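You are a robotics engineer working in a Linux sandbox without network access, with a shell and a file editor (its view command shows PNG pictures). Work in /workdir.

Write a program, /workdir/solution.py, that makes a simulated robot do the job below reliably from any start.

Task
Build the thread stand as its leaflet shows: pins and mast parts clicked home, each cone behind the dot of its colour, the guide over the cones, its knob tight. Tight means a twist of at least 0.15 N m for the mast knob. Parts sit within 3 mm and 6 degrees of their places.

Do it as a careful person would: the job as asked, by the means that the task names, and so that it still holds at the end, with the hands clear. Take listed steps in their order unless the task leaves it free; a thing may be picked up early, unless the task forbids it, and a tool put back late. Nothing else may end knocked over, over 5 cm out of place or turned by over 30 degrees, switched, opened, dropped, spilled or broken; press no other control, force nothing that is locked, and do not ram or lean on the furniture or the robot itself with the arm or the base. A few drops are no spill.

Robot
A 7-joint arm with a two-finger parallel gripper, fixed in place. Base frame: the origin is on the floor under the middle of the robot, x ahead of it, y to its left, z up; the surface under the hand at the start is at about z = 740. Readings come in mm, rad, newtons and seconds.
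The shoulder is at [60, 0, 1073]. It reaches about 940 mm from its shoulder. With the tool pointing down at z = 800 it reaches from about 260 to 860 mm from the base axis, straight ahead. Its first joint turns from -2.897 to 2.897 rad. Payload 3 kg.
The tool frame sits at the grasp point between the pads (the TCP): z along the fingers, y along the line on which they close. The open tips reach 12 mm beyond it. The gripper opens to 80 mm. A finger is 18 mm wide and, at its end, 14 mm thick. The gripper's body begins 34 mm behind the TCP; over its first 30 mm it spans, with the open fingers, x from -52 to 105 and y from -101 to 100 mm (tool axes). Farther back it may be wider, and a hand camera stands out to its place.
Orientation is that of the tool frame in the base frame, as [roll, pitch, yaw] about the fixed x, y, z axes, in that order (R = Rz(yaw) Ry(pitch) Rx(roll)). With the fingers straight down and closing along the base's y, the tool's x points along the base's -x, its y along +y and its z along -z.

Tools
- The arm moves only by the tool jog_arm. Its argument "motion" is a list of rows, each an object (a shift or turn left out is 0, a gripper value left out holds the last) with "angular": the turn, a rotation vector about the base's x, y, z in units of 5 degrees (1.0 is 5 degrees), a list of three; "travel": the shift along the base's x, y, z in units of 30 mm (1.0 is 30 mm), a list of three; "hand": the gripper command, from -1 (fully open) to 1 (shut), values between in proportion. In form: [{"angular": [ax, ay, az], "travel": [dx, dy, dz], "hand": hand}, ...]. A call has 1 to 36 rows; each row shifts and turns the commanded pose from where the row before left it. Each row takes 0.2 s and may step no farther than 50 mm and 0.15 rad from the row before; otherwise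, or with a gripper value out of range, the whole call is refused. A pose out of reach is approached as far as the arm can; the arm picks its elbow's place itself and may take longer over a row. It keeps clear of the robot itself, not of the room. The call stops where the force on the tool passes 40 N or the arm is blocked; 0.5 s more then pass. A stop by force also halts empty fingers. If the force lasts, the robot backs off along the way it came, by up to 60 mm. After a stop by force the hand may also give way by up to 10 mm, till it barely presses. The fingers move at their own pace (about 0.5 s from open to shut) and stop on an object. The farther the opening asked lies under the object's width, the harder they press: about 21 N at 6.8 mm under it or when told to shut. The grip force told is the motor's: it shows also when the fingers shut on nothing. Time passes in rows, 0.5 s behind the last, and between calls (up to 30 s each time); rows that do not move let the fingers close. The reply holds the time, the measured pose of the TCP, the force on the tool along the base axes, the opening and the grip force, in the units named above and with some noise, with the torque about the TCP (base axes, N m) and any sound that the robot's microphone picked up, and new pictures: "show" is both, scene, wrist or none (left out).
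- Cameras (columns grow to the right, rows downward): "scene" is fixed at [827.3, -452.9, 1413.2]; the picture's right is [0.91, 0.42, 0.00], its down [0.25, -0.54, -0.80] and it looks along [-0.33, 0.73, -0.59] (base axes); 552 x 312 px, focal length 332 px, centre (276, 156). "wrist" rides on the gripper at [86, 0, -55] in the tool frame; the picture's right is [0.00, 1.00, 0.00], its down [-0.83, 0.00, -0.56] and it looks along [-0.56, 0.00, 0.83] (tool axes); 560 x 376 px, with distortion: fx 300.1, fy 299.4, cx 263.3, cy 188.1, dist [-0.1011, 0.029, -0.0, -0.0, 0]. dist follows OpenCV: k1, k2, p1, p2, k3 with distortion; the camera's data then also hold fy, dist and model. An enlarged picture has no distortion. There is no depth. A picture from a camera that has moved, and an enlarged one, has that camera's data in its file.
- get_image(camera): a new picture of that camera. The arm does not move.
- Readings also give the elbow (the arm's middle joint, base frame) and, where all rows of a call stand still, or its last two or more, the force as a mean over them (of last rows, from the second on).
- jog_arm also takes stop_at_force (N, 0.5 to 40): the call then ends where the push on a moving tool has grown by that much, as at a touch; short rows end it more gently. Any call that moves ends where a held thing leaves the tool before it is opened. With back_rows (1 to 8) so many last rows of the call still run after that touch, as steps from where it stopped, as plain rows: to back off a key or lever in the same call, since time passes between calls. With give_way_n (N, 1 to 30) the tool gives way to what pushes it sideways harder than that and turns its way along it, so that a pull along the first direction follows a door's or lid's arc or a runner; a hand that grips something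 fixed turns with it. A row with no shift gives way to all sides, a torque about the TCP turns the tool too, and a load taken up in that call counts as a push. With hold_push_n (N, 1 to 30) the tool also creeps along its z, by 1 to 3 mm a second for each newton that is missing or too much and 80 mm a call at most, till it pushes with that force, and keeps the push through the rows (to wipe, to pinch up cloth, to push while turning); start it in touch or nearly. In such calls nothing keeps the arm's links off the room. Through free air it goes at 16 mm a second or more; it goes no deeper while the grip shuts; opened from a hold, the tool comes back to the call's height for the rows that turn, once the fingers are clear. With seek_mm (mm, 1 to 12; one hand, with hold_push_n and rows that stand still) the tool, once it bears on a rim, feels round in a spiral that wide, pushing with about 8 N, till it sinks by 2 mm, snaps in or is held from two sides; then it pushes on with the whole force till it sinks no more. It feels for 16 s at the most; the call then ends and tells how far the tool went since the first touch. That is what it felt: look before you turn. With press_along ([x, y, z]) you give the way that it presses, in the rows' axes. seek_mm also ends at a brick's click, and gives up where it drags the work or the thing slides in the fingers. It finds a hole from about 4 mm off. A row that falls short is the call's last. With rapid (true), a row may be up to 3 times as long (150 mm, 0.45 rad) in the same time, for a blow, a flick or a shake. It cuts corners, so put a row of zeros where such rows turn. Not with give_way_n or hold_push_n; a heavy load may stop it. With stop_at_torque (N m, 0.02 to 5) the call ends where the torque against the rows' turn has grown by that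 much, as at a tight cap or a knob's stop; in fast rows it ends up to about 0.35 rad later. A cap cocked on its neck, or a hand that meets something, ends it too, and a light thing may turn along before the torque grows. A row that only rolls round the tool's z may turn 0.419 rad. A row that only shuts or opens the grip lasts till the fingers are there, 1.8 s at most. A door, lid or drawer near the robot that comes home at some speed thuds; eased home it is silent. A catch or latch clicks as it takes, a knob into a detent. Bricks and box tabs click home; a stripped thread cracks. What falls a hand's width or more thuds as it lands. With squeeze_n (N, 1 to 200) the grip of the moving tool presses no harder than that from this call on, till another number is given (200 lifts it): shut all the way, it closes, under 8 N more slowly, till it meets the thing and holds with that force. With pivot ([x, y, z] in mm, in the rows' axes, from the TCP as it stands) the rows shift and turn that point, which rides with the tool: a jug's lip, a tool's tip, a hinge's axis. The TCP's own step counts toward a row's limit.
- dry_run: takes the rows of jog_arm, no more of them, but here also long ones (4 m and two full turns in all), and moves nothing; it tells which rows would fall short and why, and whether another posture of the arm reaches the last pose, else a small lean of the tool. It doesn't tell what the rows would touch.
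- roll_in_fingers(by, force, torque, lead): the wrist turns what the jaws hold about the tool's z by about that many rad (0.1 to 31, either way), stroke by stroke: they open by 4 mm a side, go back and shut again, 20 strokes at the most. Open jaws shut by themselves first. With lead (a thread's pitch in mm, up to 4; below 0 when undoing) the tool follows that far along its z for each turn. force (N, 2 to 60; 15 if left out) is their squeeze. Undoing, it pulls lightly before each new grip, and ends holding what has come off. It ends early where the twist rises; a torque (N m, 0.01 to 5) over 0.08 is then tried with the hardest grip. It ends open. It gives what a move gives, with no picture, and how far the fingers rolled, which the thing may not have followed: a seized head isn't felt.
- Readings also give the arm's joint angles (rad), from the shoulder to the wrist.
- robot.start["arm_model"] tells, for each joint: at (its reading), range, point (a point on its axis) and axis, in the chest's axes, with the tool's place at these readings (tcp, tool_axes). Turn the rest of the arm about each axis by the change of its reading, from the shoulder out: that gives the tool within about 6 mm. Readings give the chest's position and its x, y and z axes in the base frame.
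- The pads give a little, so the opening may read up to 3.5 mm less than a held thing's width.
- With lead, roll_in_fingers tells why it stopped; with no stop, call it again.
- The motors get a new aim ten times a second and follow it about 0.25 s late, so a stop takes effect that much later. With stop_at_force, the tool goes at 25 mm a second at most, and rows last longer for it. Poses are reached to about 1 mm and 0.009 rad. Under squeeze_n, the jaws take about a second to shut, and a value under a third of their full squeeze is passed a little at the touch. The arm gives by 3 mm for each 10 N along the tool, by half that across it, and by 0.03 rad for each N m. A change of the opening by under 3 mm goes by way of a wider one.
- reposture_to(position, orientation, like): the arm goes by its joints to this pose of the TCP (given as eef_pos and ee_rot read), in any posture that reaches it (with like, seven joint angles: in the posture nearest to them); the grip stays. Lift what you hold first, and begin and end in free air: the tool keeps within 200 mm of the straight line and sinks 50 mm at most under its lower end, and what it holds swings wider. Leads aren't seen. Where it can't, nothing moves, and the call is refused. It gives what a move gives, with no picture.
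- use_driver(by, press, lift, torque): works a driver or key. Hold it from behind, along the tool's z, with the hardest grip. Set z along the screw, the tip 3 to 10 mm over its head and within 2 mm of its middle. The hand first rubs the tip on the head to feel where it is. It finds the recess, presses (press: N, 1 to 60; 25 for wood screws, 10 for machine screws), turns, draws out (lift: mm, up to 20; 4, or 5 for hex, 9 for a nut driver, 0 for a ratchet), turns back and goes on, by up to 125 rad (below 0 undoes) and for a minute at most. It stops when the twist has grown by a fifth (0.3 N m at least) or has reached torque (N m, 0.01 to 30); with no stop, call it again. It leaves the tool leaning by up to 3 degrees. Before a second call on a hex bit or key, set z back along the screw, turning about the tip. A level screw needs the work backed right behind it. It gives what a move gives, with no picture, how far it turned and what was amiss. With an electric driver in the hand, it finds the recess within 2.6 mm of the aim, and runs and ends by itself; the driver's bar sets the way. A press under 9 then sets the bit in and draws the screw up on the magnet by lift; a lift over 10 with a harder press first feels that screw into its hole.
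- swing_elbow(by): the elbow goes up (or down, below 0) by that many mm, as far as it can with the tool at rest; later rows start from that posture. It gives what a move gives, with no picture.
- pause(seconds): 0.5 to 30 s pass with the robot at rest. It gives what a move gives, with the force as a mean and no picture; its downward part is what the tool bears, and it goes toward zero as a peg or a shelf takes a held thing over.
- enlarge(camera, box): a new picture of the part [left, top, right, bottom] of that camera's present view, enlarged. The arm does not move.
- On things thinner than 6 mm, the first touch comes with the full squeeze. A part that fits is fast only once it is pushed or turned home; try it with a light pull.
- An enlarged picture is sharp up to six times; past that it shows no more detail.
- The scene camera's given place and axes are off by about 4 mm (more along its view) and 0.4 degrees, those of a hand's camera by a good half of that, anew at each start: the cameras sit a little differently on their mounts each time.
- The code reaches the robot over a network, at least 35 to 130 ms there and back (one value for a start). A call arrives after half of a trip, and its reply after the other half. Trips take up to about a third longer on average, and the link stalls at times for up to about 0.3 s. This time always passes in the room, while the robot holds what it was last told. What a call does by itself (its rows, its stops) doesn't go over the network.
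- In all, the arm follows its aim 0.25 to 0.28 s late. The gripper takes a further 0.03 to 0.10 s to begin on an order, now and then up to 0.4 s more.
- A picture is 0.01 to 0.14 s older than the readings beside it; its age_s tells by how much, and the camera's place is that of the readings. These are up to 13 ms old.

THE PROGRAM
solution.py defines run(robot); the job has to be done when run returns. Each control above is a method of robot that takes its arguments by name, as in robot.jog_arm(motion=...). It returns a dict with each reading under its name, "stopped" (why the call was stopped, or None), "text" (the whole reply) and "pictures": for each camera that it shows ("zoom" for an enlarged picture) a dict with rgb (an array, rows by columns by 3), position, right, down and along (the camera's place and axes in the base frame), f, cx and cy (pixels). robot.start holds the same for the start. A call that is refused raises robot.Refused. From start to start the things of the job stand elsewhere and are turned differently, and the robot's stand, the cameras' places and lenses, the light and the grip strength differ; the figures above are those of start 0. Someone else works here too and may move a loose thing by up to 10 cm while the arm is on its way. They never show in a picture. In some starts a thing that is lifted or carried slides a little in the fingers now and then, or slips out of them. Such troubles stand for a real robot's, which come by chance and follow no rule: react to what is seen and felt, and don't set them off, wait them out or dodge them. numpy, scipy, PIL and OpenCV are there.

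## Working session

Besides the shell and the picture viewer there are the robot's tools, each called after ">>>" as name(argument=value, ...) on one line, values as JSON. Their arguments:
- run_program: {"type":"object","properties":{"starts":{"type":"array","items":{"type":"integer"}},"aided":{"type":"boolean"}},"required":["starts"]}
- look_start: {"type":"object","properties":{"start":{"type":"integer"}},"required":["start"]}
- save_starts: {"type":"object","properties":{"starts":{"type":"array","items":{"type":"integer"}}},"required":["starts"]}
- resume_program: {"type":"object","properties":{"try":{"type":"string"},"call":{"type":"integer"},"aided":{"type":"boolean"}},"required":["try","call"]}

Start 0 reads:
time: 0.0
eef_pos: [487.5, 20.4, 1080.2]
ee_rot: [-3.141, 0.0, -3.142]
wrist_force: [-0.9, -0.8, 0.8]
torque: [-0.01, -0.03, 0.01]
grip_width: 80.0
grasp_force: 0.1
joint angles: [0.04, -0.368, 0.007, 2.436, 0.003, 1.075, 0.045]
elbow: [21.9, -2.9, 1397.4]
chest position: [-0.1, 0.1, 1072.9]
chest axes: [[1.0, 0.0, 0.0], [0.0, 1.0, 0.0], [0.0, 0.0, 1.0]]
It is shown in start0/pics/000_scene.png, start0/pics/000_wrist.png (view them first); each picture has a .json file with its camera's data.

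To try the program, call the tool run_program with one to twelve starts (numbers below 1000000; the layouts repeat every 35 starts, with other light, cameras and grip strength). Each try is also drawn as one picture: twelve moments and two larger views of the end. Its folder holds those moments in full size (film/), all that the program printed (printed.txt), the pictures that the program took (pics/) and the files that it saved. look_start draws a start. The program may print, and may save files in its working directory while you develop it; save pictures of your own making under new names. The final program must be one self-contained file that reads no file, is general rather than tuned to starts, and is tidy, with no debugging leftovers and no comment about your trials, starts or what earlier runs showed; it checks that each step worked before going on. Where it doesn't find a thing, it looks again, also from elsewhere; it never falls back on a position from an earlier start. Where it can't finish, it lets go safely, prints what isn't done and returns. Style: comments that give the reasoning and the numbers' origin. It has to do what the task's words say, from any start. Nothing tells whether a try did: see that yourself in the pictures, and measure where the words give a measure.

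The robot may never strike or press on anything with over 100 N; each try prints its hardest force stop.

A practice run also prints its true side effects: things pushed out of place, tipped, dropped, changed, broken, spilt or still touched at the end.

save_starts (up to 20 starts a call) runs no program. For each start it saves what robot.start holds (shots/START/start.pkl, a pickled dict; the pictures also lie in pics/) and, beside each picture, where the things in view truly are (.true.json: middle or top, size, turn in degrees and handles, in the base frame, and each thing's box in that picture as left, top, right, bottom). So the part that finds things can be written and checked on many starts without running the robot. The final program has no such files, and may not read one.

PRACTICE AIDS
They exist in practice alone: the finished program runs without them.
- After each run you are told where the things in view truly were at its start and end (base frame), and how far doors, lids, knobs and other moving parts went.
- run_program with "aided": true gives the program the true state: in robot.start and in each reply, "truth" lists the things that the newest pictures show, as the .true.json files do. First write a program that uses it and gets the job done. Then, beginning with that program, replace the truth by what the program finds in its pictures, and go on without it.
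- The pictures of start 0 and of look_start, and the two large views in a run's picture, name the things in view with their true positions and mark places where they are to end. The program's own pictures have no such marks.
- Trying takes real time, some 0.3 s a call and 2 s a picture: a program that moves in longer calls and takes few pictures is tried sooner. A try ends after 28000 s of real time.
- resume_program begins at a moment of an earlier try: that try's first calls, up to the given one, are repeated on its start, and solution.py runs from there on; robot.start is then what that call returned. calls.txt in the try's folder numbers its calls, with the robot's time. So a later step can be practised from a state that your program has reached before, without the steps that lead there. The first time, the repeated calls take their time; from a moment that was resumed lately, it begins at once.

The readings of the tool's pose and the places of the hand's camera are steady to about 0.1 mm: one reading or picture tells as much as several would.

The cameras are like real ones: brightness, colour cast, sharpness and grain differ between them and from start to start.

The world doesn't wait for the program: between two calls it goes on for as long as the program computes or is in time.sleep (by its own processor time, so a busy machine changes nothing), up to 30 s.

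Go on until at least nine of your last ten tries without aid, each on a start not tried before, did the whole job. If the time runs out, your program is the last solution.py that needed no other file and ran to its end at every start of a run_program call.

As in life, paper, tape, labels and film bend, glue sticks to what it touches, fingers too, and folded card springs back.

```bash
cd /workdir; ls -laR . | head -50; cat start0/pics/*.json; nproc; free -g; python3 -c "import cv2, scipy, numpy; print(cv2.__version__, scipy.__version__, numpy.__version__)"
```

```text
.:
total 16
drwxr-xr-x  4 agent agent 4096 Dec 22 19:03 .
drwxr-xr-x 22 root  root  4096 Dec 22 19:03 ..
drwxr-xr-x  2 agent agent 4096 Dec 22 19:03 pics
drwxr-xr-x  3 agent agent 4096 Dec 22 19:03 start0

./pics:
total 8
drwxr-xr-x 2 agent agent 4096 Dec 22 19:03 .
drwxr-xr-x 4 agent agent 4096 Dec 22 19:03 ..

./start0:
total 12
drwxr-xr-x 3 agent agent 4096 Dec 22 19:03 .
drwxr-xr-x 4 agent agent 4096 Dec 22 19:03 ..
drwxr-xr-x 2 agent agent 4096 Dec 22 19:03 pics

./start0/pics:
total 580
drwxr-xr-x 2 agent agent   4096 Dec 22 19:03 .
drwxr-xr-x 3 agent agent   4096 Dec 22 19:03 ..
-rw-r--r-- 1 agent agent    195 Jan  1  1970 000_scene.json
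-rw-r--r-- 1 agent agent 272476 Jan  1  1970 000_scene.png
-rw-r--r-- 1 agent agent    265 Jan  1  1970 000_wrist.json
-rw-r--r-- 1 agent agent 299920 Jan  1  1970 000_wrist.png
{"position": [827.3, -452.9, 1413.2], "right": [0.9092, 0.4165, 0.0], "down": [0.2475, -0.5403, -0.8042], "along": [-0.3349, 0.7312, -0.5943], "f": 332.4, "cx": 276.0, "cy": 156.0, "age_s": 0.04}{"position": [401.1, 19.9, 1134.7], "right": [-0.0005, 1.0, 0.0003], "down": [0.8272, 0.0003, 0.5619], "along": [0.5619, 0.0005, -0.8272], "f": 300.1, "cx": 263.3, "cy": 188.1, "fy": 299.4, "dist": [-0.1011, 0.029, -0.0, -0.0, 0], "model": "radial", "age_s": 0.028}2
               total        used        free      shared  buff/cache   available
Mem:               3           0           3           0           0           3
Swap:              0           0           0
4.12.0 1.16.1 2.3.5
```

View /workdir/start0/pics/000_scene.png

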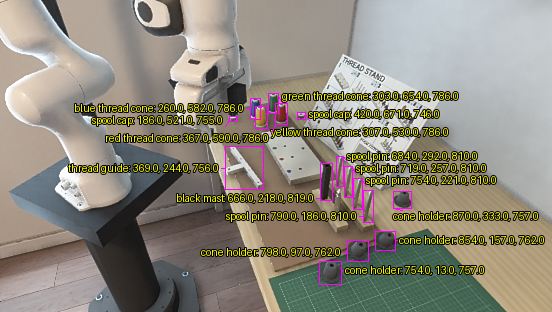

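View /workdir/start0/pics/000_wrist.png

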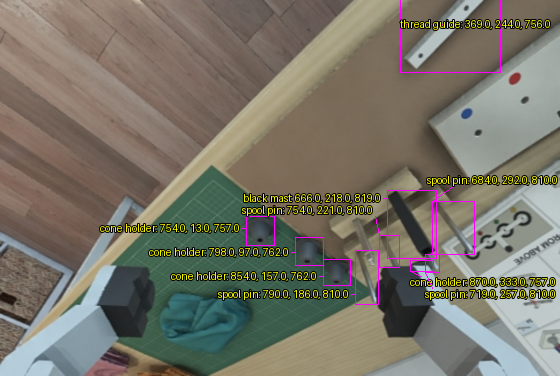

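>>> save_starts(starts=[0,1,2,3,4,5,6,7,8,9,10,11,12,13,14,15,16,17,18,19])

```text
shots/0: start.pkl, pics/000_scene.true.json, pics/000_wrist.true.json
shots/1: start.pkl, pics/000_scene.true.json, pics/000_wrist.true.json
shots/2: start.pkl, pics/000_scene.true.json, pics/000_wrist.true.json
shots/3: start.pkl, pics/000_scene.true.json, pics/000_wrist.true.json
shots/4: start.pkl, pics/000_scene.true.json, pics/000_wrist.true.json
shots/5: start.pkl, pics/000_scene.true.json, pics/000_wrist.true.json
shots/6: start.pkl, pics/000_scene.true.json, pics/000_wrist.true.json
shots/7: start.pkl, pics/000_scene.true.json, pics/000_wrist.true.json
shots/8: start.pkl, pics/000_scene.true.json, pics/000_wrist.true.json
shots/9: start.pkl, pics/000_scene.true.json, pics/000_wrist.true.json
shots/10: start.pkl, pics/000_scene.true.json, pics/000_wrist.true.json
shots/11: start.pkl, pics/000_scene.true.json, pics/000_wrist.true.json
shots/12: start.pkl, pics/000_scene.true.json, pics/000_wrist.true.json
shots/13: start.pkl, pics/000_scene.true.json, pics/000_wrist.true.json
shots/14: start.pkl, pics/000_scene.true.json, pics/000_wrist.true.json
shots/15: start.pkl, pics/000_scene.true.json, pics/000_wrist.true.json
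shots/16: start.pkl, pics/000_scene.true.json, pics/000_wrist.true.json
shots/17: start.pkl, pics/000_scene.true.json, pics/000_wrist.true.json
shots/18: start.pkl, pics/000_scene.true.json, pics/000_wrist.true.json
shots/19: start.pkl, pics/000_scene.true.json, pics/000_wrist.true.json
```

>>> look_start(start=1)

```text
time: 0.0
eef_pos: [396.4, 395.2, 1048.6]
ee_rot: [3.142, 0.0, 3.141]
wrist_force: [-0.6, -0.5, -0.5]
torque: [0.03, -0.04, -0.02]
grip_width: 80.0
grasp_force: 0.0
joint angles: [0.853, -0.061, 0.012, 2.201, 0.0, 1.0, 0.864]
elbow: [98.9, 49.4, 1392.4]
chest position: [0.0, -0.0, 1073.1]
chest axes: [[1.0, 0.0002, 0.0], [-0.0002, 1.0, 0.0], [0.0, 0.0, 1.0]]
pictures: runs/002_start1/pics/000_scene.png, runs/002_start1/pics/000_wrist.png
```

```bash
cd /workdir; cat shots/0/pics/000_scene.true.json; echo; cat shots/0/pics/000_wrist.true.json; ls shots/0/pics; python3 -c "
import pickle
d=pickle.load(open('shots/0/start.pkl','rb'))
for k,v in d.items():
    if k!='pictures': print(k,v)
for k,v in d['pictures'].items():
    print(k,{a:(b if a!='rgb' else b.shape) for a,b in v.items()})
"
```

```text
{"time_s": 0.0, "things": [{"name": "cone holder", "centre": [754.0, 13.0, 757.0], "size": [50.0, 48.0, 34.0], "yaw": 28.0, "tilt": 0, "foot_top_z": [740.0, 774.0], "box": [319, 261, 341, 284]}, {"name": "yellow thread cone", "centre": [307.0, 530.0, 786.0], "size": [46.0, 46.0, 75.0], "yaw": -45.0, "tilt": 0, "foot_top_z": [749.0, 824.0], "box": [255, 106, 267, 128]}, {"name": "spool cap", "centre": [420.0, 671.0, 746.0], "size": [32.0, 30.0, 12.0], "yaw": 133.0, "tilt": 0, "foot_top_z": [740.0, 752.0], "box": [297, 112, 305, 119]}, {"name": "cone holder", "centre": [870.0, 333.0, 757.0], "size": [50.0, 48.0, 34.0], "yaw": -165.0, "tilt": 0, "foot_top_z":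 [740.0, 774.0], "box": [393, 191, 411, 208]}, {"name": "green thread cone", "centre": [303.0, 654.0, 786.0], "size": [46.0, 46.0, 75.0], "yaw": -45.0, "tilt": 0, "foot_top_z": [749.0, 824.0], "box": [268, 93, 278, 113]}, {"name": "cone holder", "centre": [854.0, 157.0, 762.0], "size": [50.0, 48.0, 34.0], "yaw": 155.0, "tilt": 14, "foot_top_z": [738.0, 787.0], "box": [375, 231, 395, 250]}, {"name": "red thread cone", "centre": [367.0, 590.0, 786.0], "size": [46.0, 46.0, 75.0], "yaw": -45.0, "tilt": 0, "foot_top_z": [749.0, 824.0], "box": [275, 103, 287, 124]}, {"name": "spool cap", "centre": [186.0, 521.0, 755.0], "size": [32.0, 30.0, 12.0], "yaw": 130.0, "tilt": 0, "foot_top_z": [749.0, 761.0], "box": [229, 116, 237, 121]}, {"name": "cone holder", "centre": [798.0, 97.0, 762.0], "size": [50.0, 48.0, 34.0], "yaw": -91.0, "tilt": 13, "foot_top_z": [738.0, 787.0], "box": [347, 240, 368, 261]}, {"name": "blue thread cone", "centre": [260.0, 582.0, 786.0], "size": [46.0, 46.0, 75.0], "yaw": 168.0, "tilt": 0, "foot_top_z": [749.0, 824.0], "box": [250, 98, 260, 119]}, {"name": "thread guide", "centre": [369.0, 244.0, 756.0], "size": [224.0, 73.0, 14.0], "yaw": 143.0, "tilt": 0, "foot_top_z": [749.0, 763.0], "box": [225, 146, 263, 189]}, {"name": "spool pin", "centre": [684.0, 292.0, 810.0], "size": [9.0, 9.0, 123.0], "yaw": -45.0, "tilt": 0, "foot_top_z": [749.0, 872.0], "box": [336, 156, 343, 186]}, {"name": "spool pin", "centre": [719.0, 257.0, 810.0], "size": [9.0, 9.0, 123.0], "yaw": -45.0, "tilt": 0, "foot_top_z": [749.0, 872.0], "box": [344, 166, 352, 197]}, {"name": "spool pin", "centre": [754.0, 221.0, 810.0], "size": [9.0, 9.0, 123.0], "yaw": -45.0, "tilt": 0, "foot_top_z": [749.0, 872.0], "box": [353, 178, 362, 209]}, {"name": "spool pin", "centre": [790.0, 186.0, 810.0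], "size": [9.0, 9.0, 123.0], "yaw": -45.0, "tilt": 0, "foot_top_z": [749.0, 872.0], "box": [363, 190, 373, 222]}, {"name": "black mast", "centre": [666.0, 218.0, 819.0], "size": [17.0, 17.0, 134.0], "yaw": -45.0, "tilt": 0, "foot_top_z": [752.0, 886.0], "box": [320, 163, 332, 200]}]}
{"time_s": 0.0, "things": [{"name": "cone holder", "centre": [754.0, 13.0, 757.0], "size": [50.0, 48.0, 34.0], "yaw": 28.0, "tilt": 0, "foot_top_z": [740.0, 774.0], "box": [246, 216, 274, 245]}, {"name": "yellow thread cone", "centre": [307.0, 530.0, 786.0], "size": [46.0, 46.0, 75.0], "yaw": -45.0, "tilt": 0, "foot_top_z": [749.0, 824.0]}, {"name": "spool cap", "centre": [420.0, 671.0, 746.0], "size": [32.0, 30.0, 12.0], "yaw": 133.0, "tilt": 0, "foot_top_z": [740.0, 752.0]}, {"name": "cone holder", "centre": [870.0, 333.0, 757.0], "size": [50.0, 48.0, 34.0], "yaw": -165.0, "tilt": 0, "foot_top_z": [740.0, 774.0], "box": [410, 260, 433, 271]}, {"name": "green thread cone", "centre": [303.0, 654.0, 786.0], "size": [46.0, 46.0, 75.0], "yaw": -45.0, "tilt": 0, "foot_top_z": [749.0, 824.0]}, {"name": "cone holder", "centre": [854.0, 157.0, 762.0], "size": [50.0, 48.0, 34.0], "yaw": 155.0, "tilt": 14, "foot_top_z": [738.0, 787.0], "box": [323, 259, 350, 285]}, {"name": "red thread cone", "centre": [367.0, 590.0, 786.0], "size": [46.0, 46.0, 75.0], "yaw": -45.0, "tilt": 0, "foot_top_z": [749.0, 824.0]}, {"name": "spool cap", "centre": [186.0, 521.0, 755.0], "size": [32.0, 30.0, 12.0], "yaw": 130.0, "tilt": 0, "foot_top_z": [749.0, 761.0]}, {"name": "cone holder", "centre": [798.0, 97.0, 762.0], "size": [50.0, 48.0, 34.0], "yaw": -91.0, "tilt": 13, "foot_top_z": [738.0, 787.0], "box": [295, 237, 323, 265]}, {"name": "blue thread cone", "centre": [260.0, 582.0, 786.0], "size": [46.0, 46.0, 75.0],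 "yaw": 168.0, "tilt": 0, "foot_top_z": [749.0, 824.0]}, {"name": "thread guide", "centre": [369.0, 244.0, 756.0], "size": [224.0, 73.0, 14.0], "yaw": 143.0, "tilt": 0, "foot_top_z": [749.0, 763.0], "box": [400, -18, 500, 72]}, {"name": "spool pin", "centre": [684.0, 292.0, 810.0], "size": [9.0, 9.0, 123.0], "yaw": -45.0, "tilt": 0, "foot_top_z": [749.0, 872.0], "box": [432, 201, 474, 254]}, {"name": "spool pin", "centre": [719.0, 257.0, 810.0], "size": [9.0, 9.0, 123.0], "yaw": -45.0, "tilt": 0, "foot_top_z": [749.0, 872.0], "box": [425, 254, 439, 272]}, {"name": "spool pin", "centre": [754.0, 221.0, 810.0], "size": [9.0, 9.0, 123.0], "yaw": -45.0, "tilt": 0, "foot_top_z": [749.0, 872.0], "box": [379, 235, 399, 267]}, {"name": "spool pin", "centre": [790.0, 186.0, 810.0], "size": [9.0, 9.0, 123.0], "yaw": -45.0, "tilt": 0, "foot_top_z": [749.0, 872.0], "box": [355, 250, 378, 304]}, {"name": "black mast", "centre": [666.0, 218.0, 819.0], "size": [17.0, 17.0, 134.0], "yaw": -45.0, "tilt": 0, "foot_top_z": [752.0, 886.0], "box": [387, 190, 436, 258]}]}000_scene.json
000_scene.png
000_scene.true.json
000_wrist.json
000_wrist.png
000_wrist.true.json
stopped None
text time: 0.0
eef_pos: [487.5, 20.4, 1080.2]
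ee_rot: [-3.141, 0.0, -3.142]
wrist_force: [-0.9, -0.8, 0.8]
torque: [-0.01, -0.03, 0.01]
grip_width: 80.0
grasp_force: 0.1
joint angles: [0.04, -0.368, 0.007, 2.436, 0.003, 1.075, 0.045]
elbow: [21.9, -2.9, 1397.4]
chest position: [-0.1, 0.1, 1072.9]
chest axes: [[1.0, 0.0, 0.0], [0.0, 1.0, 0.0], [0.0, 0.0, 1.0]]
time 0.0
eef_pos [487.5, 20.4, 1080.2]
ee_rot [-3.141, 0.0, -3.142]
wrist_force [-0.9, -0.8, 0.8]
torque [-0.01, -0.03, 0.01]
grip_width 80.0
grasp_force 0.1
joint angles [0.04, -0.368, 0.007, 2.436, 0.003, 1.075, 0.045]
elbow [21.9, -2.9, 1397.4]
chest position [-0.1, 0.1, 1072.9]
chest axes [[1.0, 0.0, 0.0], [0.0, 1.0, 0.0], [0.0, 0.0, 1.0]]
arm_model {'at': [0.04014, -0.36914, 0.00716, 2.43613, 0.00279, 1.0746, 0.04538], 'range': [[-2.86234, 2.86234], [-1.72788, 1.72788], [-2.86234, 2.86234], [0.10472, 3.03687], [-2.86234, 2.86234], [-0.57596, 3.12414], [-3.64774, 2.07694]], 'point': [[60.0, 0.0, 0.0], [60.0, 0.0, 0.0], [-53.9, -4.6, 294.7], [22.9, -0.9, 324.5], [399.5, 16.4, 214.2], [399.5, 16.4, 214.2], [487.4, 20.4, 107.2]], 'axis': [[0.0, 0.0, 1.0], [-0.0401, 0.9992, 0.0], [-0.3605, -0.0145, 0.9326], [-0.0467, 0.9989, -0.0026], [0.8785, 0.0399, -0.4761], [-0.0454, 0.999, 0.0], [-0.0001, 0.0, -1.0]], 'slides': [False, False, False, False, False, False, False], 'tcp': [487.4, 20.4, 7.2], 'tool_axes': [[-1.0, 0.0, 0.0001], [0.0, 1.0, 0.0], [-0.0001, 0.0, -1.0]]}
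scene {'position': array([ 827.3, -452.9, 1413.2]), 'right': array([0.9092, 0.4165, 0.    ]), 'down': array([ 0.2475, -0.5403, -0.8042]), 'along': array([-0.3349,  0.7312, -0.5943]), 'f': 332.4, 'cx': 276.0, 'cy': 156.0, 'age_s': 0.04, 'rgb': (312, 552, 3)}
wrist {'position': array([ 401.1,   19.9, 1134.7]), 'right': array([-5.e-04,  1.e+00,  3.e-04]), 'down': array([8.272e-01, 3.000e-04, 5.619e-01]), 'along': array([ 5.619e-01,  5.000e-04, -8.272e-01]), 'f': 300.1, 'cx': 263.3, 'cy': 188.1, 'fy': 299.4, 'dist': array([-0.1011,  0.029 , -0.    , -0.    ,  0.    ]), 'model': 'radial', 'age_s': 0.028, 'rgb': (376, 560, 3)}
```

View /workdir/runs/002_start1/pics/000_scene.png

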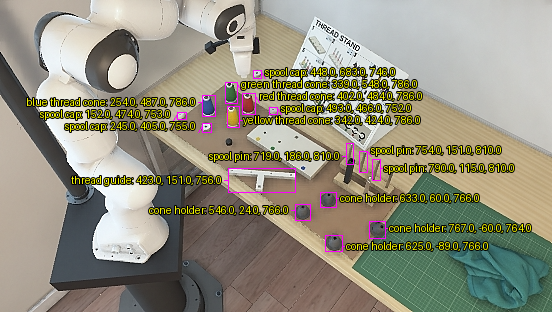

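View /workdir/runs/002_start1/pics/000_wrist.png

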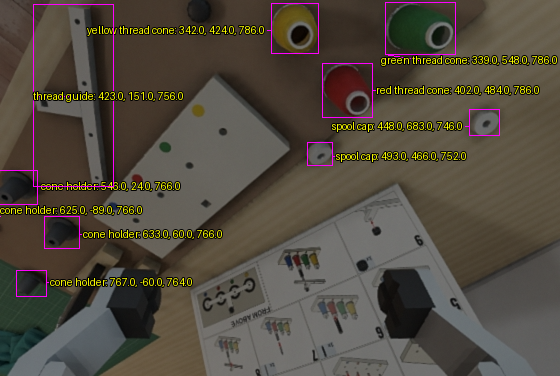

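```bash
cd /workdir; cat > solution.py <<'EOF'
import numpy as np, pickle
def run(robot):
    for box in ([290,15,430,165],[300,15,370,85],[300,60,370,130],[345,60,425,130],[320,100,400,160],[170,70,290,140],[220,115,330,200],[320,135,410,210],[290,180,400,260]):
        r=robot.enlarge(camera='scene',box=box)
        p=r['pictures']
        print(r['text'])
        print({k:{a:(b if a!='rgb' else b.shape) for a,b in v.items()} for k,v in p.items()})
    for box in ([180,180,480,376],[100,60,300,260],[20,0,220,200]):
        r=robot.enlarge(camera='wrist',box=box)
        p=r['pictures']
        print({k:{a:(b if a!='rgb' else b.shape) for a,b in v.items()} for k,v in p.items()})
EOF
python3 - <<'EOF'
from PIL import Image
ims=[Image.open(f'/workdir/shots/{i}/pics/000_scene.png') for i in range(20)]
W,H=ims[0].size
for k in range(2):
    m=Image.new('RGB',(W*3,H*4))
    for j in range(12):
        i=k*12+j
        if i<20: m.paste(ims[i],((j%3)*W,(j//3)*H))
    m.save(f'/workdir/pics/scene_{k}.png')
EOF
```

```text
(no output)
```

>>> run_program(starts=[1], aided=true)

```text
start 1: the program ran to its end; ended at 2 s after 12 calls; force stops 0; side effects: none; picture: runs/003_start1/film.png
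truly, at the start (base frame, mm): cone holder middle [633.0, 60.0, 766.0], turned -55.0 degrees; yellow thread cone middle [342.0, 424.0, 786.0], turned -45.0 degrees; spool cap middle [493.0, 466.0, 752.0], turned 96.0 degrees; cone holder middle [767.0, -60.0, 764.0], turned -65.0 degrees; green thread cone middle [339.0, 548.0, 786.0], turned -45.0 degrees; spool cap middle [245.0, 405.0, 755.0], turned 10.0 degrees; cone holder middle [546.0, 24.0, 766.0], turned -160.0 degrees; red thread cone middle [402.0, 484.0, 786.0], turned -45.0 degrees; spool cap middle [448.0, 683.0, 746.0], turned -115.0 degrees; cone holder middle [625.0, -89.0, 766.0], turned -81.0 degrees; blue thread cone middle [254.0, 487.0, 786.0], turned -54.0 degrees; spool cap middle [152.0, 474.0, 753.0], turned 70.0 degrees; thread guide middle [423.0, 151.0, 756.0], turned 169.0 degrees; spool pin middle [719.0, 186.0, 810.0], turned -45.0 degrees; spool pin middle [754.0, 151.0, 810.0], turned -45.0 degrees; spool pin middle [790.0, 115.0, 810.0], turned -45.0 degrees
truly, at the end (base frame, mm): cone holder middle [633.0, 60.0, 766.0], turned -55.0 degrees; yellow thread cone middle [342.0, 424.0, 786.0], turned -45.0 degrees; spool cap middle [493.0, 466.0, 752.0], turned 96.0 degrees; cone holder middle [767.0, -60.0, 764.0], turned -65.0 degrees; green thread cone middle [339.0, 548.0, 786.0], turned -45.0 degrees; spool cap middle [245.0, 405.0, 755.0], turned 10.0 degrees; cone holder middle [546.0, 24.0, 766.0], turned -160.0 degrees; red thread cone middle [402.0, 484.0, 786.0], turned -45.0 degrees; spool cap middle [448.0, 683.0, 746.0], turned -115.0 degrees; cone holder middle [625.0, -89.0, 766.0], turned -81.0 degrees; blue thread cone middle [254.0, 487.0, 786.0], turned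 -54.0 degrees; spool cap middle [152.0, 474.0, 753.0], turned 70.0 degrees; thread guide middle [423.0, 151.0, 756.0], turned 169.0 degrees; spool pin middle [719.0, 186.0, 810.0], turned -45.0 degrees; spool pin middle [754.0, 151.0, 810.0], turned -45.0 degrees; spool pin middle [790.0, 115.0, 810.0], turned -45.0 degrees
along': array([ 0.0593,  0.6116, -0.789 ]), 'f': 1910.4, 'cx': -209.8, 'cy': 427.9, 'age_s': 0.037, 'rgb': (312, 552, 3)}}
5.20 times; it has an f, cx and cy of its own
{'zoom': {'position': array([ 402.2, -644.1, 1926.2]), 'right': array([ 0.9953, -0.0965,  0.    ]), 'down': array([-0.0762, -0.7853, -0.6144]), 'along': array([ 0.0593,  0.6116, -0.789 ]), 'f': 2228.8, 'cx': -160.8, 'cy': 291.2, 'age_s': 0.04, 'rgb': (312, 552, 3)}}
4.46 times; it has an f, cx and cy of its own
{'zoom': {'position': array([ 402.2, -644.1, 1926.2]), 'right': array([ 0.9953, -0.0965,  0.    ]), 'down': array([-0.0762, -0.7853, -0.6144]), 'along': array([ 0.0593,  0.6116, -0.789 ]), 'f': 1910.4, 'cx': 481.0, 'cy': 383.3, 'age_s': 0.036, 'rgb': (312, 552, 3)}}
3.67 times; it has an f, cx and cy of its own
{'zoom': {'position': array([ 402.2, -644.1, 1926.2]), 'right': array([ 0.9953, -0.0965,  0.    ]), 'down': array([-0.0762, -0.7853, -0.6144]), 'along': array([ 0.0593,  0.6116, -0.789 ]), 'f': 1573.2, 'cx': 279.7, 'cy': 150.5, 'age_s': 0.042, 'rgb': (312, 552, 3)}}
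4.16 times; it has an f, cx and cy of its own
{'zoom': {'position': array([ 402.2, -644.1, 1926.2]), 'right': array([ 0.9953, -0.0965,  0.    ]), 'down': array([-0.0762, -0.7853, -0.6144]), 'along': array([ 0.0593,  0.6116, -0.789 ]), 'f': 1783.0, 'cx': -94.2, 'cy': 87.4, 'age_s': 0.025, 'rgb': (312, 552, 3)}}
3.90 times; it has an f, cx and cy of its own
{'zoom': {'position': array([ 402.2, -644.1, 1926.2]), 'right': array([ 0.9953, -0.0965,  0.    ]), 'down': array([-0.0762, -0.7853, -0.6144]), 'along': array([ 0.0593,  0.6116, -0.789 ]), 'f': 1671.6, 'cx': 6.9, 'cy': -93.6, 'age_s': 0.031, 'rgb': (312, 552, 3)}}
{'zoom': {'position': array([ 311.5,  395. , 1103. ]), 'right': array([-0.0012,  1.    , -0.0014]), 'down': array([0.8275, 0.0018, 0.5616]), 'along': array([ 5.616e-01, -5.000e-04, -8.275e-01]), 'f': 522.9, 'cx': 151.8, 'cy': 17.6, 'age_s': 0.021, 'rgb': (375, 560, 3)}}
{'zoom': {'position': array([ 311.5,  395. , 1103. ]), 'right': array([-0.0013,  1.    , -0.0014]), 'down': array([0.8274, 0.0018, 0.5616]), 'along': array([ 5.616e-01, -5.000e-04, -8.274e-01]), 'f': 538.7, 'cx': 399.8, 'cy': 241.4, 'age_s': 0.027, 'rgb': (375, 560, 3)}}
{'zoom': {'position': array([ 311.5,  395. , 1103. ]), 'right': array([-0.0012,  1.    , -0.0014]), 'down': array([0.8275, 0.0018, 0.5616]), 'along': array([ 5.616e-01, -5.000e-04, -8.275e-01]), 'f': 517.2, 'cx': 545.5, 'cy': 353.5, 'age_s': 0.019, 'rgb': (375, 560, 3)}}
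```

View /workdir/pics/scene_0.png

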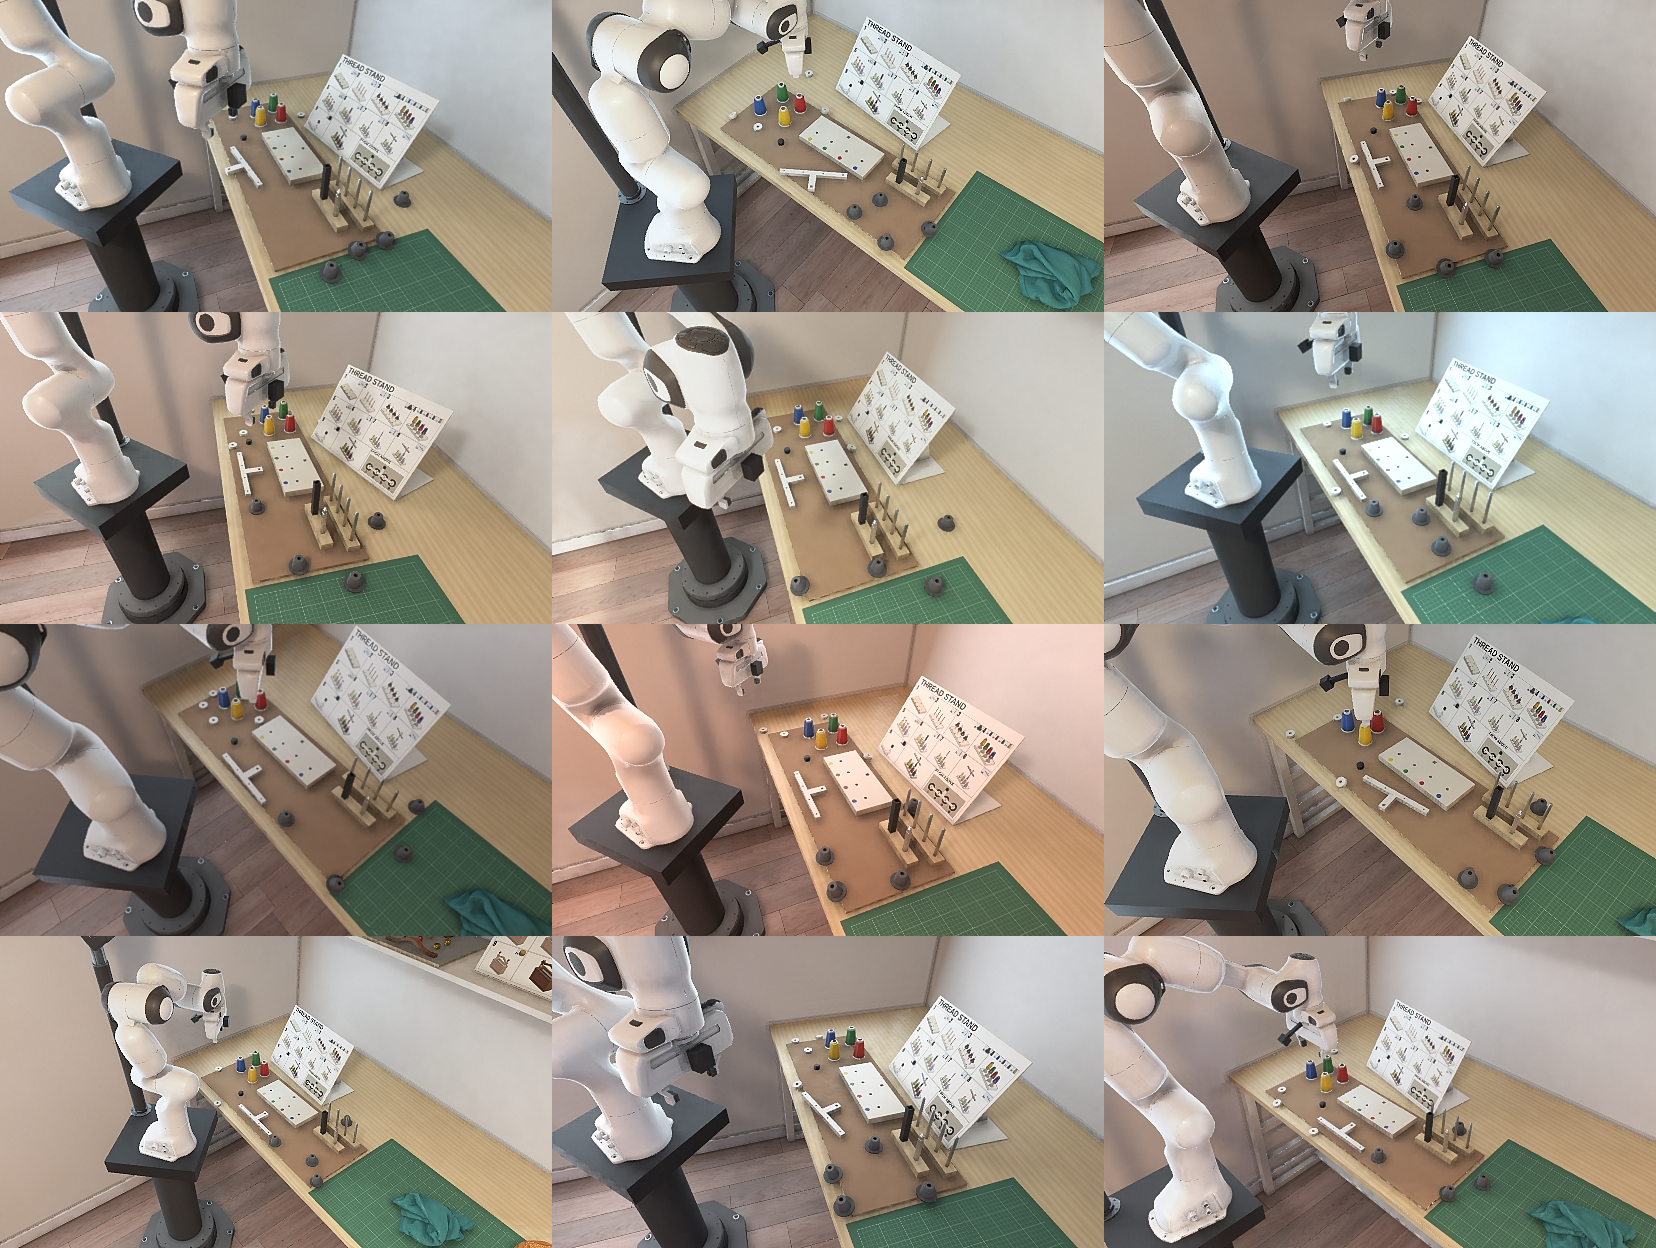

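```bash
cd /workdir; ls runs/003_start1 runs/003_start1/pics; cat runs/003_start1/calls.txt; python3 - <<'EOF'
from PIL import Image
import glob
fs=sorted(glob.glob('/workdir/runs/003_start1/pics/*zoom*.png'))
print(fs)
ims=[Image.open(f) for f in fs]
m=Image.new('RGB',(560*3,376*4))
for j,im in enumerate(ims):
    m.paste(im,((j%3)*560,(j//3)*376))
m.save('/workdir/pics/z.png')
EOF
```

```text
runs/003_start1:
calls.txt
film
film.png
pics
printed.txt
solution.py

runs/003_start1/pics:
000_scene.json
000_scene.png
000_wrist.json
000_wrist.png
001_zoom.json
001_zoom.png
002_zoom.json
002_zoom.png
003_zoom.json
003_zoom.png
004_zoom.json
004_zoom.png
005_zoom.json
005_zoom.png
006_zoom.json
006_zoom.png
007_zoom.json
007_zoom.png
008_zoom.json
008_zoom.png
009_zoom.json
009_zoom.png
010_zoom.json
010_zoom.png
011_zoom.json
011_zoom.png
012_zoom.json
012_zoom.png
1 0.1 s enlarge
2 0.3 s enlarge
3 0.4 s enlarge
4 0.6 s enlarge
5 0.7 s enlarge
6 0.8 s enlarge
7 1.0 s enlarge
8 1.1 s enlarge
9 1.3 s enlarge
10 1.4 s enlarge
11 1.6 s enlarge
12 1.7 s enlarge
['/workdir/runs/003_start1/pics/001_zoom.png', '/workdir/runs/003_start1/pics/002_zoom.png', '/workdir/runs/003_start1/pics/003_zoom.png', '/workdir/runs/003_start1/pics/004_zoom.png', '/workdir/runs/003_start1/pics/005_zoom.png', '/workdir/runs/003_start1/pics/006_zoom.png', '/workdir/runs/003_start1/pics/007_zoom.png', '/workdir/runs/003_start1/pics/008_zoom.png', '/workdir/runs/003_start1/pics/009_zoom.png', '/workdir/runs/003_start1/pics/010_zoom.png', '/workdir/runs/003_start1/pics/011_zoom.png', '/workdir/runs/003_start1/pics/012_zoom.png']
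```

View /workdir/pics/z.png

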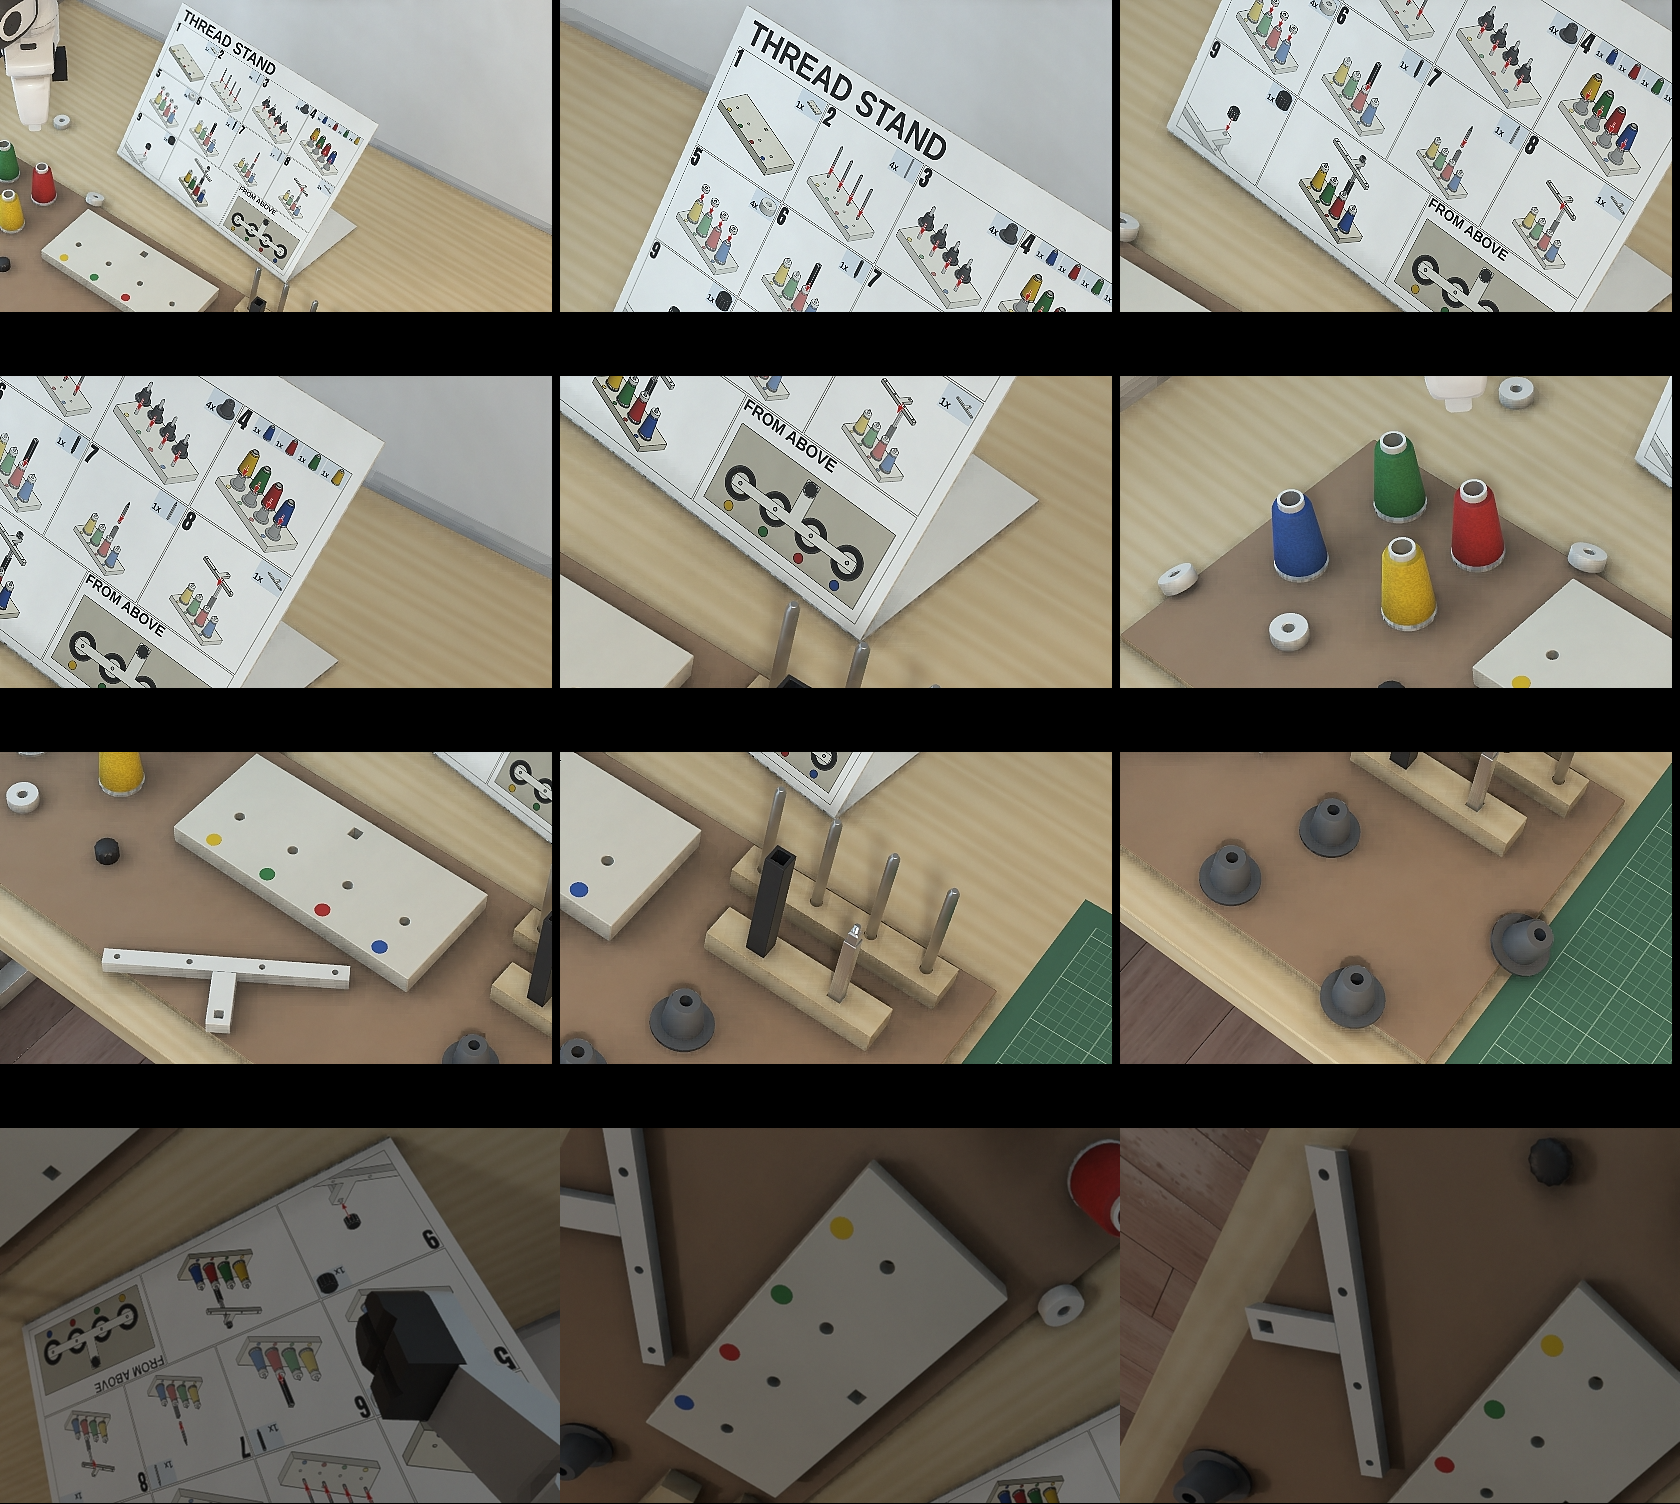

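```bash
cd /workdir; python3 - <<'EOF'
import json,pickle,numpy as np
for i in range(20):
    t=json.load(open(f'shots/{i}/pics/000_scene.true.json'))['things']
    d=pickle.load(open(f'shots/{i}/start.pkl','rb'))
    print(i,d['eef_pos'],d['ee_rot'],d['chest position'],d['pictures']['scene']['position'],d['pictures']['scene']['f'],d['pictures']['wrist']['f'])
    s=''
    for o in sorted(t,key=lambda o:o['name']):
        c=o['centre']; u=(c[0]-c[1])*.7071; v=(c[0]+c[1])*.7071
        n=o['name'].replace(' thread cone','').replace('cone holder','H').replace('spool ','').replace('thread ','')
        s+=f"{n}({u:.0f},{v:.0f},{c[2]:.0f}"+(f" y{o['yaw']:.0f}" if n not in('H','cap') and 'cone' not in o['name'] else '')+(f" t{o['tilt']}" if o['tilt'] else '')+") "
    print('   ',s)
EOF
```

```text
0 [487.5, 20.4, 1080.2] [-3.141, 0.0, -3.142] [-0.1, 0.1, 1072.9] [ 827.3 -452.9 1413.2] 332.4 300.1
    black mast(317,625,819 y-45) blue(-228,595,786) H(524,542,757) H(380,851,757) H(493,715,762 t14) H(496,633,762 t13) green(-248,677,786) red(-158,677,786) cap(-177,771,746) cap(-237,500,755) pin(277,690,810 y-45) pin(327,690,810 y-45) pin(377,689,810 y-45) pin(427,690,810 y-45) guide(88,433,756 y143) yellow(-158,592,786) 
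1 [396.4, 395.2, 1048.6] [3.142, 0.0, 3.141] [0.0, -0.0, 1073.1] [ 402.2 -644.1 1926.2] 428.6 300.1
    blue(-165,524,786) H(405,490,766) H(585,500,764 t20) H(369,403,766) H(505,379,766) green(-148,627,786) red(-58,626,786) cap(19,678,752 t27) cap(-113,460,755) cap(-166,800,746) cap(-228,443,753 t31) pin(377,640,810 y-45) pin(426,640,810 y-45) pin(477,640,810 y-45) guide(192,406,756 y169) yellow(-58,542,786) 
2 [317.9, 460.7, 1094.9] [3.141, 0.0, 3.141] [0.1, 0.1, 1073.1] [ 761.7 -315.  1517.7] 320.2 300.1
    blue(-298,642,786) H(350,479,766) H(222,585,766) H(441,586,763 t16) H(450,717,762 t12) green(-298,727,786) red(-207,740,786) cap(-366,716,755) cap(-15,457,750 t19) cap(-284,802,746) pin(227,740,810 y-45) pin(276,740,810 y-45) pin(327,740,810 y-45) pin(377,740,810 y-45) guide(27,535,756 y-45) yellow(-208,642,786) 
3 [517.2, 192.0, 1060.7] [3.141, 0.0, -3.142] [-0.1, -0.0, 1073.1] [ 907.  -359.  1421.8] 313.5 300.1
    black mast(317,625,819 y-45) blue(-248,592,786) H(366,796,757) H(461,540,766) H(244,473,766) H(528,657,757) green(-267,676,786) red(-158,677,786) cap(-93,439,755) cap(-171,489,755) pin(277,690,810 y-45) pin(327,690,810 y-45) pin(377,689,810 y-45) pin(427,690,810 y-45) guide(77,484,756 y-45) yellow(-158,592,786) 
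4 [488.1, -160.2, 1057.1] [3.141, 0.0, -3.141] [-0.1, 0.0, 1073.0] [ 835.2 -484.6 1509.9] 324.7 300.1
    blue(-148,492,786) H(641,628,757) H(483,767,757) H(535,308,763 t15) H(554,512,766) green(-148,577,786) red(-39,582,786) cap(-125,654,746) cap(75,632,751 t23) cap(-116,395,755) pin(377,590,810 y-45) pin(427,590,810 y-45) pin(477,590,810 y-45) pin(527,590,810 y-45) guide(177,385,756 y-45) yellow(-58,492,786) 
5 [377.9, 123.2, 1090.2] [-3.141, 0.0, -3.142] [0.0, -0.1, 1073.1] [ 720.7 -658.1 1407.9] 344.2 300.1
    blue(-148,492,786) H(660,476,757) H(425,463,766) H(535,450,766) H(336,366,766) green(-129,577,786) red(-58,577,786) cap(21,654,746) cap(-190,425,755) cap(203,303,746) pin(377,590,810 y-45) pin(427,590,810 y-45) pin(477,590,810 y-45) pin(527,590,810 y-45) guide(177,385,756 y-45) yellow(-58,492,786) 
6 [356.8, 328.8, 1044.5] [3.141, 0.0, 3.141] [0.1, 0.1, 1072.9] [ 483.9 -370.3 1645.4] 347.9 300.1
    blue(-248,530,786) H(257,400,766) H(469,733,757) H(540,583,757) H(487,377,764 t18) green(-252,608,786) red(-158,627,786) cap(-289,463,755) cap(-201,450,755) cap(-319,525,755) cap(-102,576,755) pin(276,640,810 y-45) pin(327,640,810 y-45) pin(377,640,810 y-45) guide(65,416,756 y-48) yellow(-173,533,786) 
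7 [100.3, 426.2, 1002.7] [3.142, 0.0, -3.141] [-0.0, 0.0, 1073.0] [ 754.5 -386.  1458.6] 326.4 300.1
    blue(-249,574,786) H(452,578,766) H(422,415,765 t21) H(320,429,766) H(244,739,762 t14) green(-248,677,786) red(-158,677,786) cap(-359,413,746) cap(-37,728,752 t28) cap(-282,482,755) cap(-375,684,746) pin(277,690,810 y-45) pin(327,690,810 y-45) pin(377,689,810 y-45) guide(77,484,756 y-45) yellow(-158,592,786) 
8 [404.6, 267.5, 1032.3] [3.141, 0.0, -3.141] [0.1, 0.1, 1072.9] [ 472.5 -505.8 1610.1] 388.0 300.1
    blue(-148,592,786) H(484,774,757) H(491,445,766) H(584,484,765 t21) H(585,640,764 t20) green(-159,687,786) red(-77,663,786) cap(-141,831,746) cap(35,416,753 t30) cap(-261,431,746) cap(-211,596,755) pin(377,689,810 y-45) pin(427,690,810 y-45) pin(477,690,810 y-45) guide(184,471,756 y146) yellow(-58,593,786) 
9 [151.7, 388.5, 1024.8] [3.142, 0.0, 3.141] [-0.1, 0.0, 1072.8] [  612.2 -1110.8  2012.8] 428.6 300.1
    blue(-201,506,786) H(277,351,766) H(361,668,757) H(442,404,766) H(524,354,766) green(-197,590,786) red(-107,577,786) cap(-66,289,746) cap(-278,540,753 t31) cap(-275,619,753 t31) cap(-268,418,755) pin(327,590,810 y-45) pin(377,590,810 y-45) pin(427,590,810 y-45) guide(127,385,756 y-45) yellow(-105,505,786) 
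10 [376.6, -16.1, 1066.1] [3.141, 0.0, 3.142] [0.0, 0.1, 1073.2] [ 807.3 -310.7 1410.3] 321.8 300.1
    blue(-298,692,786) H(252,647,766) H(424,709,766) H(308,509,763 t16) H(400,507,763 t15) green(-298,777,786) red(-196,774,786) cap(-372,561,755) cap(-283,594,755) cap(-81,508,751 t18) pin(227,790,810 y-45) pin(276,790,810 y-45) pin(327,790,810 y-45) pin(377,790,810 y-45) guide(78,573,756 y-29) yellow(-212,679,786) 
11 [493.5, 10.9, 1061.0] [-3.141, 0.0, -3.141] [-0.1, -0.1, 1073.1] [-164.2 -926.  1732.8] 428.6 300.1
    blue(275,653,786) H(853,93,757) H(821,333,757) H(542,198,766) H(743,47,763 t15) green(339,689,786) red(402,626,786) cap(168,479,750 t19) cap(320,325,746) cap(351,854,746) cap(173,555,755) pin(719,327,810 y-90) pin(754,292,810 y-90) pin(790,257,810 y-90) guide(432,323,756 y-90) yellow(342,566,786) 
12 [476.7, -91.3, 1053.4] [3.142, 0.0, -3.141] [-0.1, 0.1, 1073.1] [ 868.6 -476.6 1530.8] 328.0 300.1
    blue(-148,592,786) H(612,645,757) H(471,744,762 t12) H(590,473,763 t15) H(358,460,766) green(-131,658,786) red(-58,677,786) cap(-219,518,755) cap(-37,439,755) cap(20,436,755) pin(377,689,810 y-45) pin(427,690,810 y-45) pin(477,690,810 y-45) pin(527,690,810 y-45) guide(177,485,756 y-45) yellow(-37,592,786) 
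13 [450.5, -30.9, 1023.3] [-3.141, 0.0, -3.141] [-0.1, -0.1, 1073.1] [ 796.7 -306.  1587.3] 318.1 300.1
    black mast(317,576,819 y-45) blue(-228,554,786) H(478,734,757) H(520,637,757) H(260,358,763 t16) H(369,397,766) green(-240,633,786) red(-158,627,786) cap(-213,779,746) cap(-279,361,751 t22) pin(276,640,810 y-45) pin(327,640,810 y-45) pin(377,640,810 y-45) pin(426,640,810 y-45) guide(77,435,756 y-45) yellow(-158,542,786) 
14 [401.0, 87.3, 1084.8] [3.142, 0.001, 3.141] [0.0, -0.1, 1072.9] [-110.9  517.3 1717.4] 284.7 300.1
    blue(-306,551,786) H(447,479,762 t13) H(304,826,757) H(270,477,766) H(508,694,757) green(-298,627,786) red(-208,626,786) cap(-134,678,753 t30) cap(-131,381,755) cap(-353,438,755) cap(-226,478,755) pin(227,640,810 y-45) pin(276,640,810 y-45) pin(327,640,810 y-45) guide(27,434,756 y-45) yellow(-208,542,786) 
15 [432.5, -152.7, 1025.3] [3.141, 0.0, 3.142] [-0.0, -0.1, 1072.9] [ -52.1  389.3 1667. ] 327.7 300.1
    blue(-128,626,786) H(456,585,766) H(581,470,764 t20) H(484,489,766) H(564,639,766) green(-148,727,786) red(-56,709,786) cap(-227,610,753 t33) cap(-84,496,755) cap(83,465,752 t27) cap(-226,486,754 t37) pin(377,740,810 y-45) pin(427,740,810 y-45) pin(477,740,810 y-45) guide(177,535,756 y-45) yellow(-58,642,786) 
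16 [383.5, -260.8, 1051.4] [-3.141, 0.0, 3.141] [-0.1, 0.0, 1073.0] [-112.1 -895.4 1435.9] 428.6 300.1
    blue(275,438,786) H(765,-109,766) H(875,173,757) H(535,-71,766) H(879,-110,757) green(339,477,786) red(420,407,786) cap(176,528,746) cap(625,273,751 t19) cap(360,76,751 t19) cap(407,38,752 t27) pin(719,115,810 y-90) pin(754,80,810 y-90) pin(790,45,810 y-90) guide(432,111,756 y-90) yellow(342,354,786) 
17 [181.9, 364.2, 1087.8] [3.142, 0.0, -3.141] [-0.0, 0.0, 1073.0] [ 700.3 -441.7 1539.5] 313.1 300.1
    blue(-230,651,786) H(501,491,766) H(341,617,766) H(454,585,766) H(607,733,757) green(-204,743,786) red(-108,728,786) cap(-279,546,753 t28) cap(106,778,753 t30) cap(-9,531,755) cap(-269,480,755) pin(327,740,810 y-45) pin(377,740,810 y-45) pin(427,740,810 y-45) guide(153,499,756 y167) yellow(-108,641,786) 
18 [235.0, -448.5, 1050.8] [-3.141, 0.0, -3.142] [0.0, -0.1, 1073.0] [ -63.   369.6 1524.1] 393.0 300.1
    blue(243,523,786) H(555,-2,766) H(807,50,764 t20) H(665,-69,766) H(861,166,757) green(303,583,786) red(371,511,786) cap(139,519,755) cap(216,455,755) cap(294,219,751 t23) cap(104,390,746) pin(684,221,810 y-90) pin(719,186,810 y-90) pin(754,151,810 y-90) guide(397,218,756 y-90) yellow(307,460,786) 
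19 [361.9, -114.4, 1074.7] [-3.141, 0.0, -3.141] [0.0, -0.0, 1073.2] [ 597.  -351.1 1619.6] 292.6 300.1
    blue(-148,592,786) H(574,544,766) H(469,783,757) H(405,511,766) H(491,544,766) green(-148,677,786) red(-58,677,786) cap(82,740,746) cap(-113,520,755) cap(-231,446,752 t26) pin(377,689,810 y-45) pin(427,690,810 y-45) pin(477,690,810 y-45) pin(527,690,810 y-45) guide(216,464,756 y121) yellow(-58,593,786) 
```

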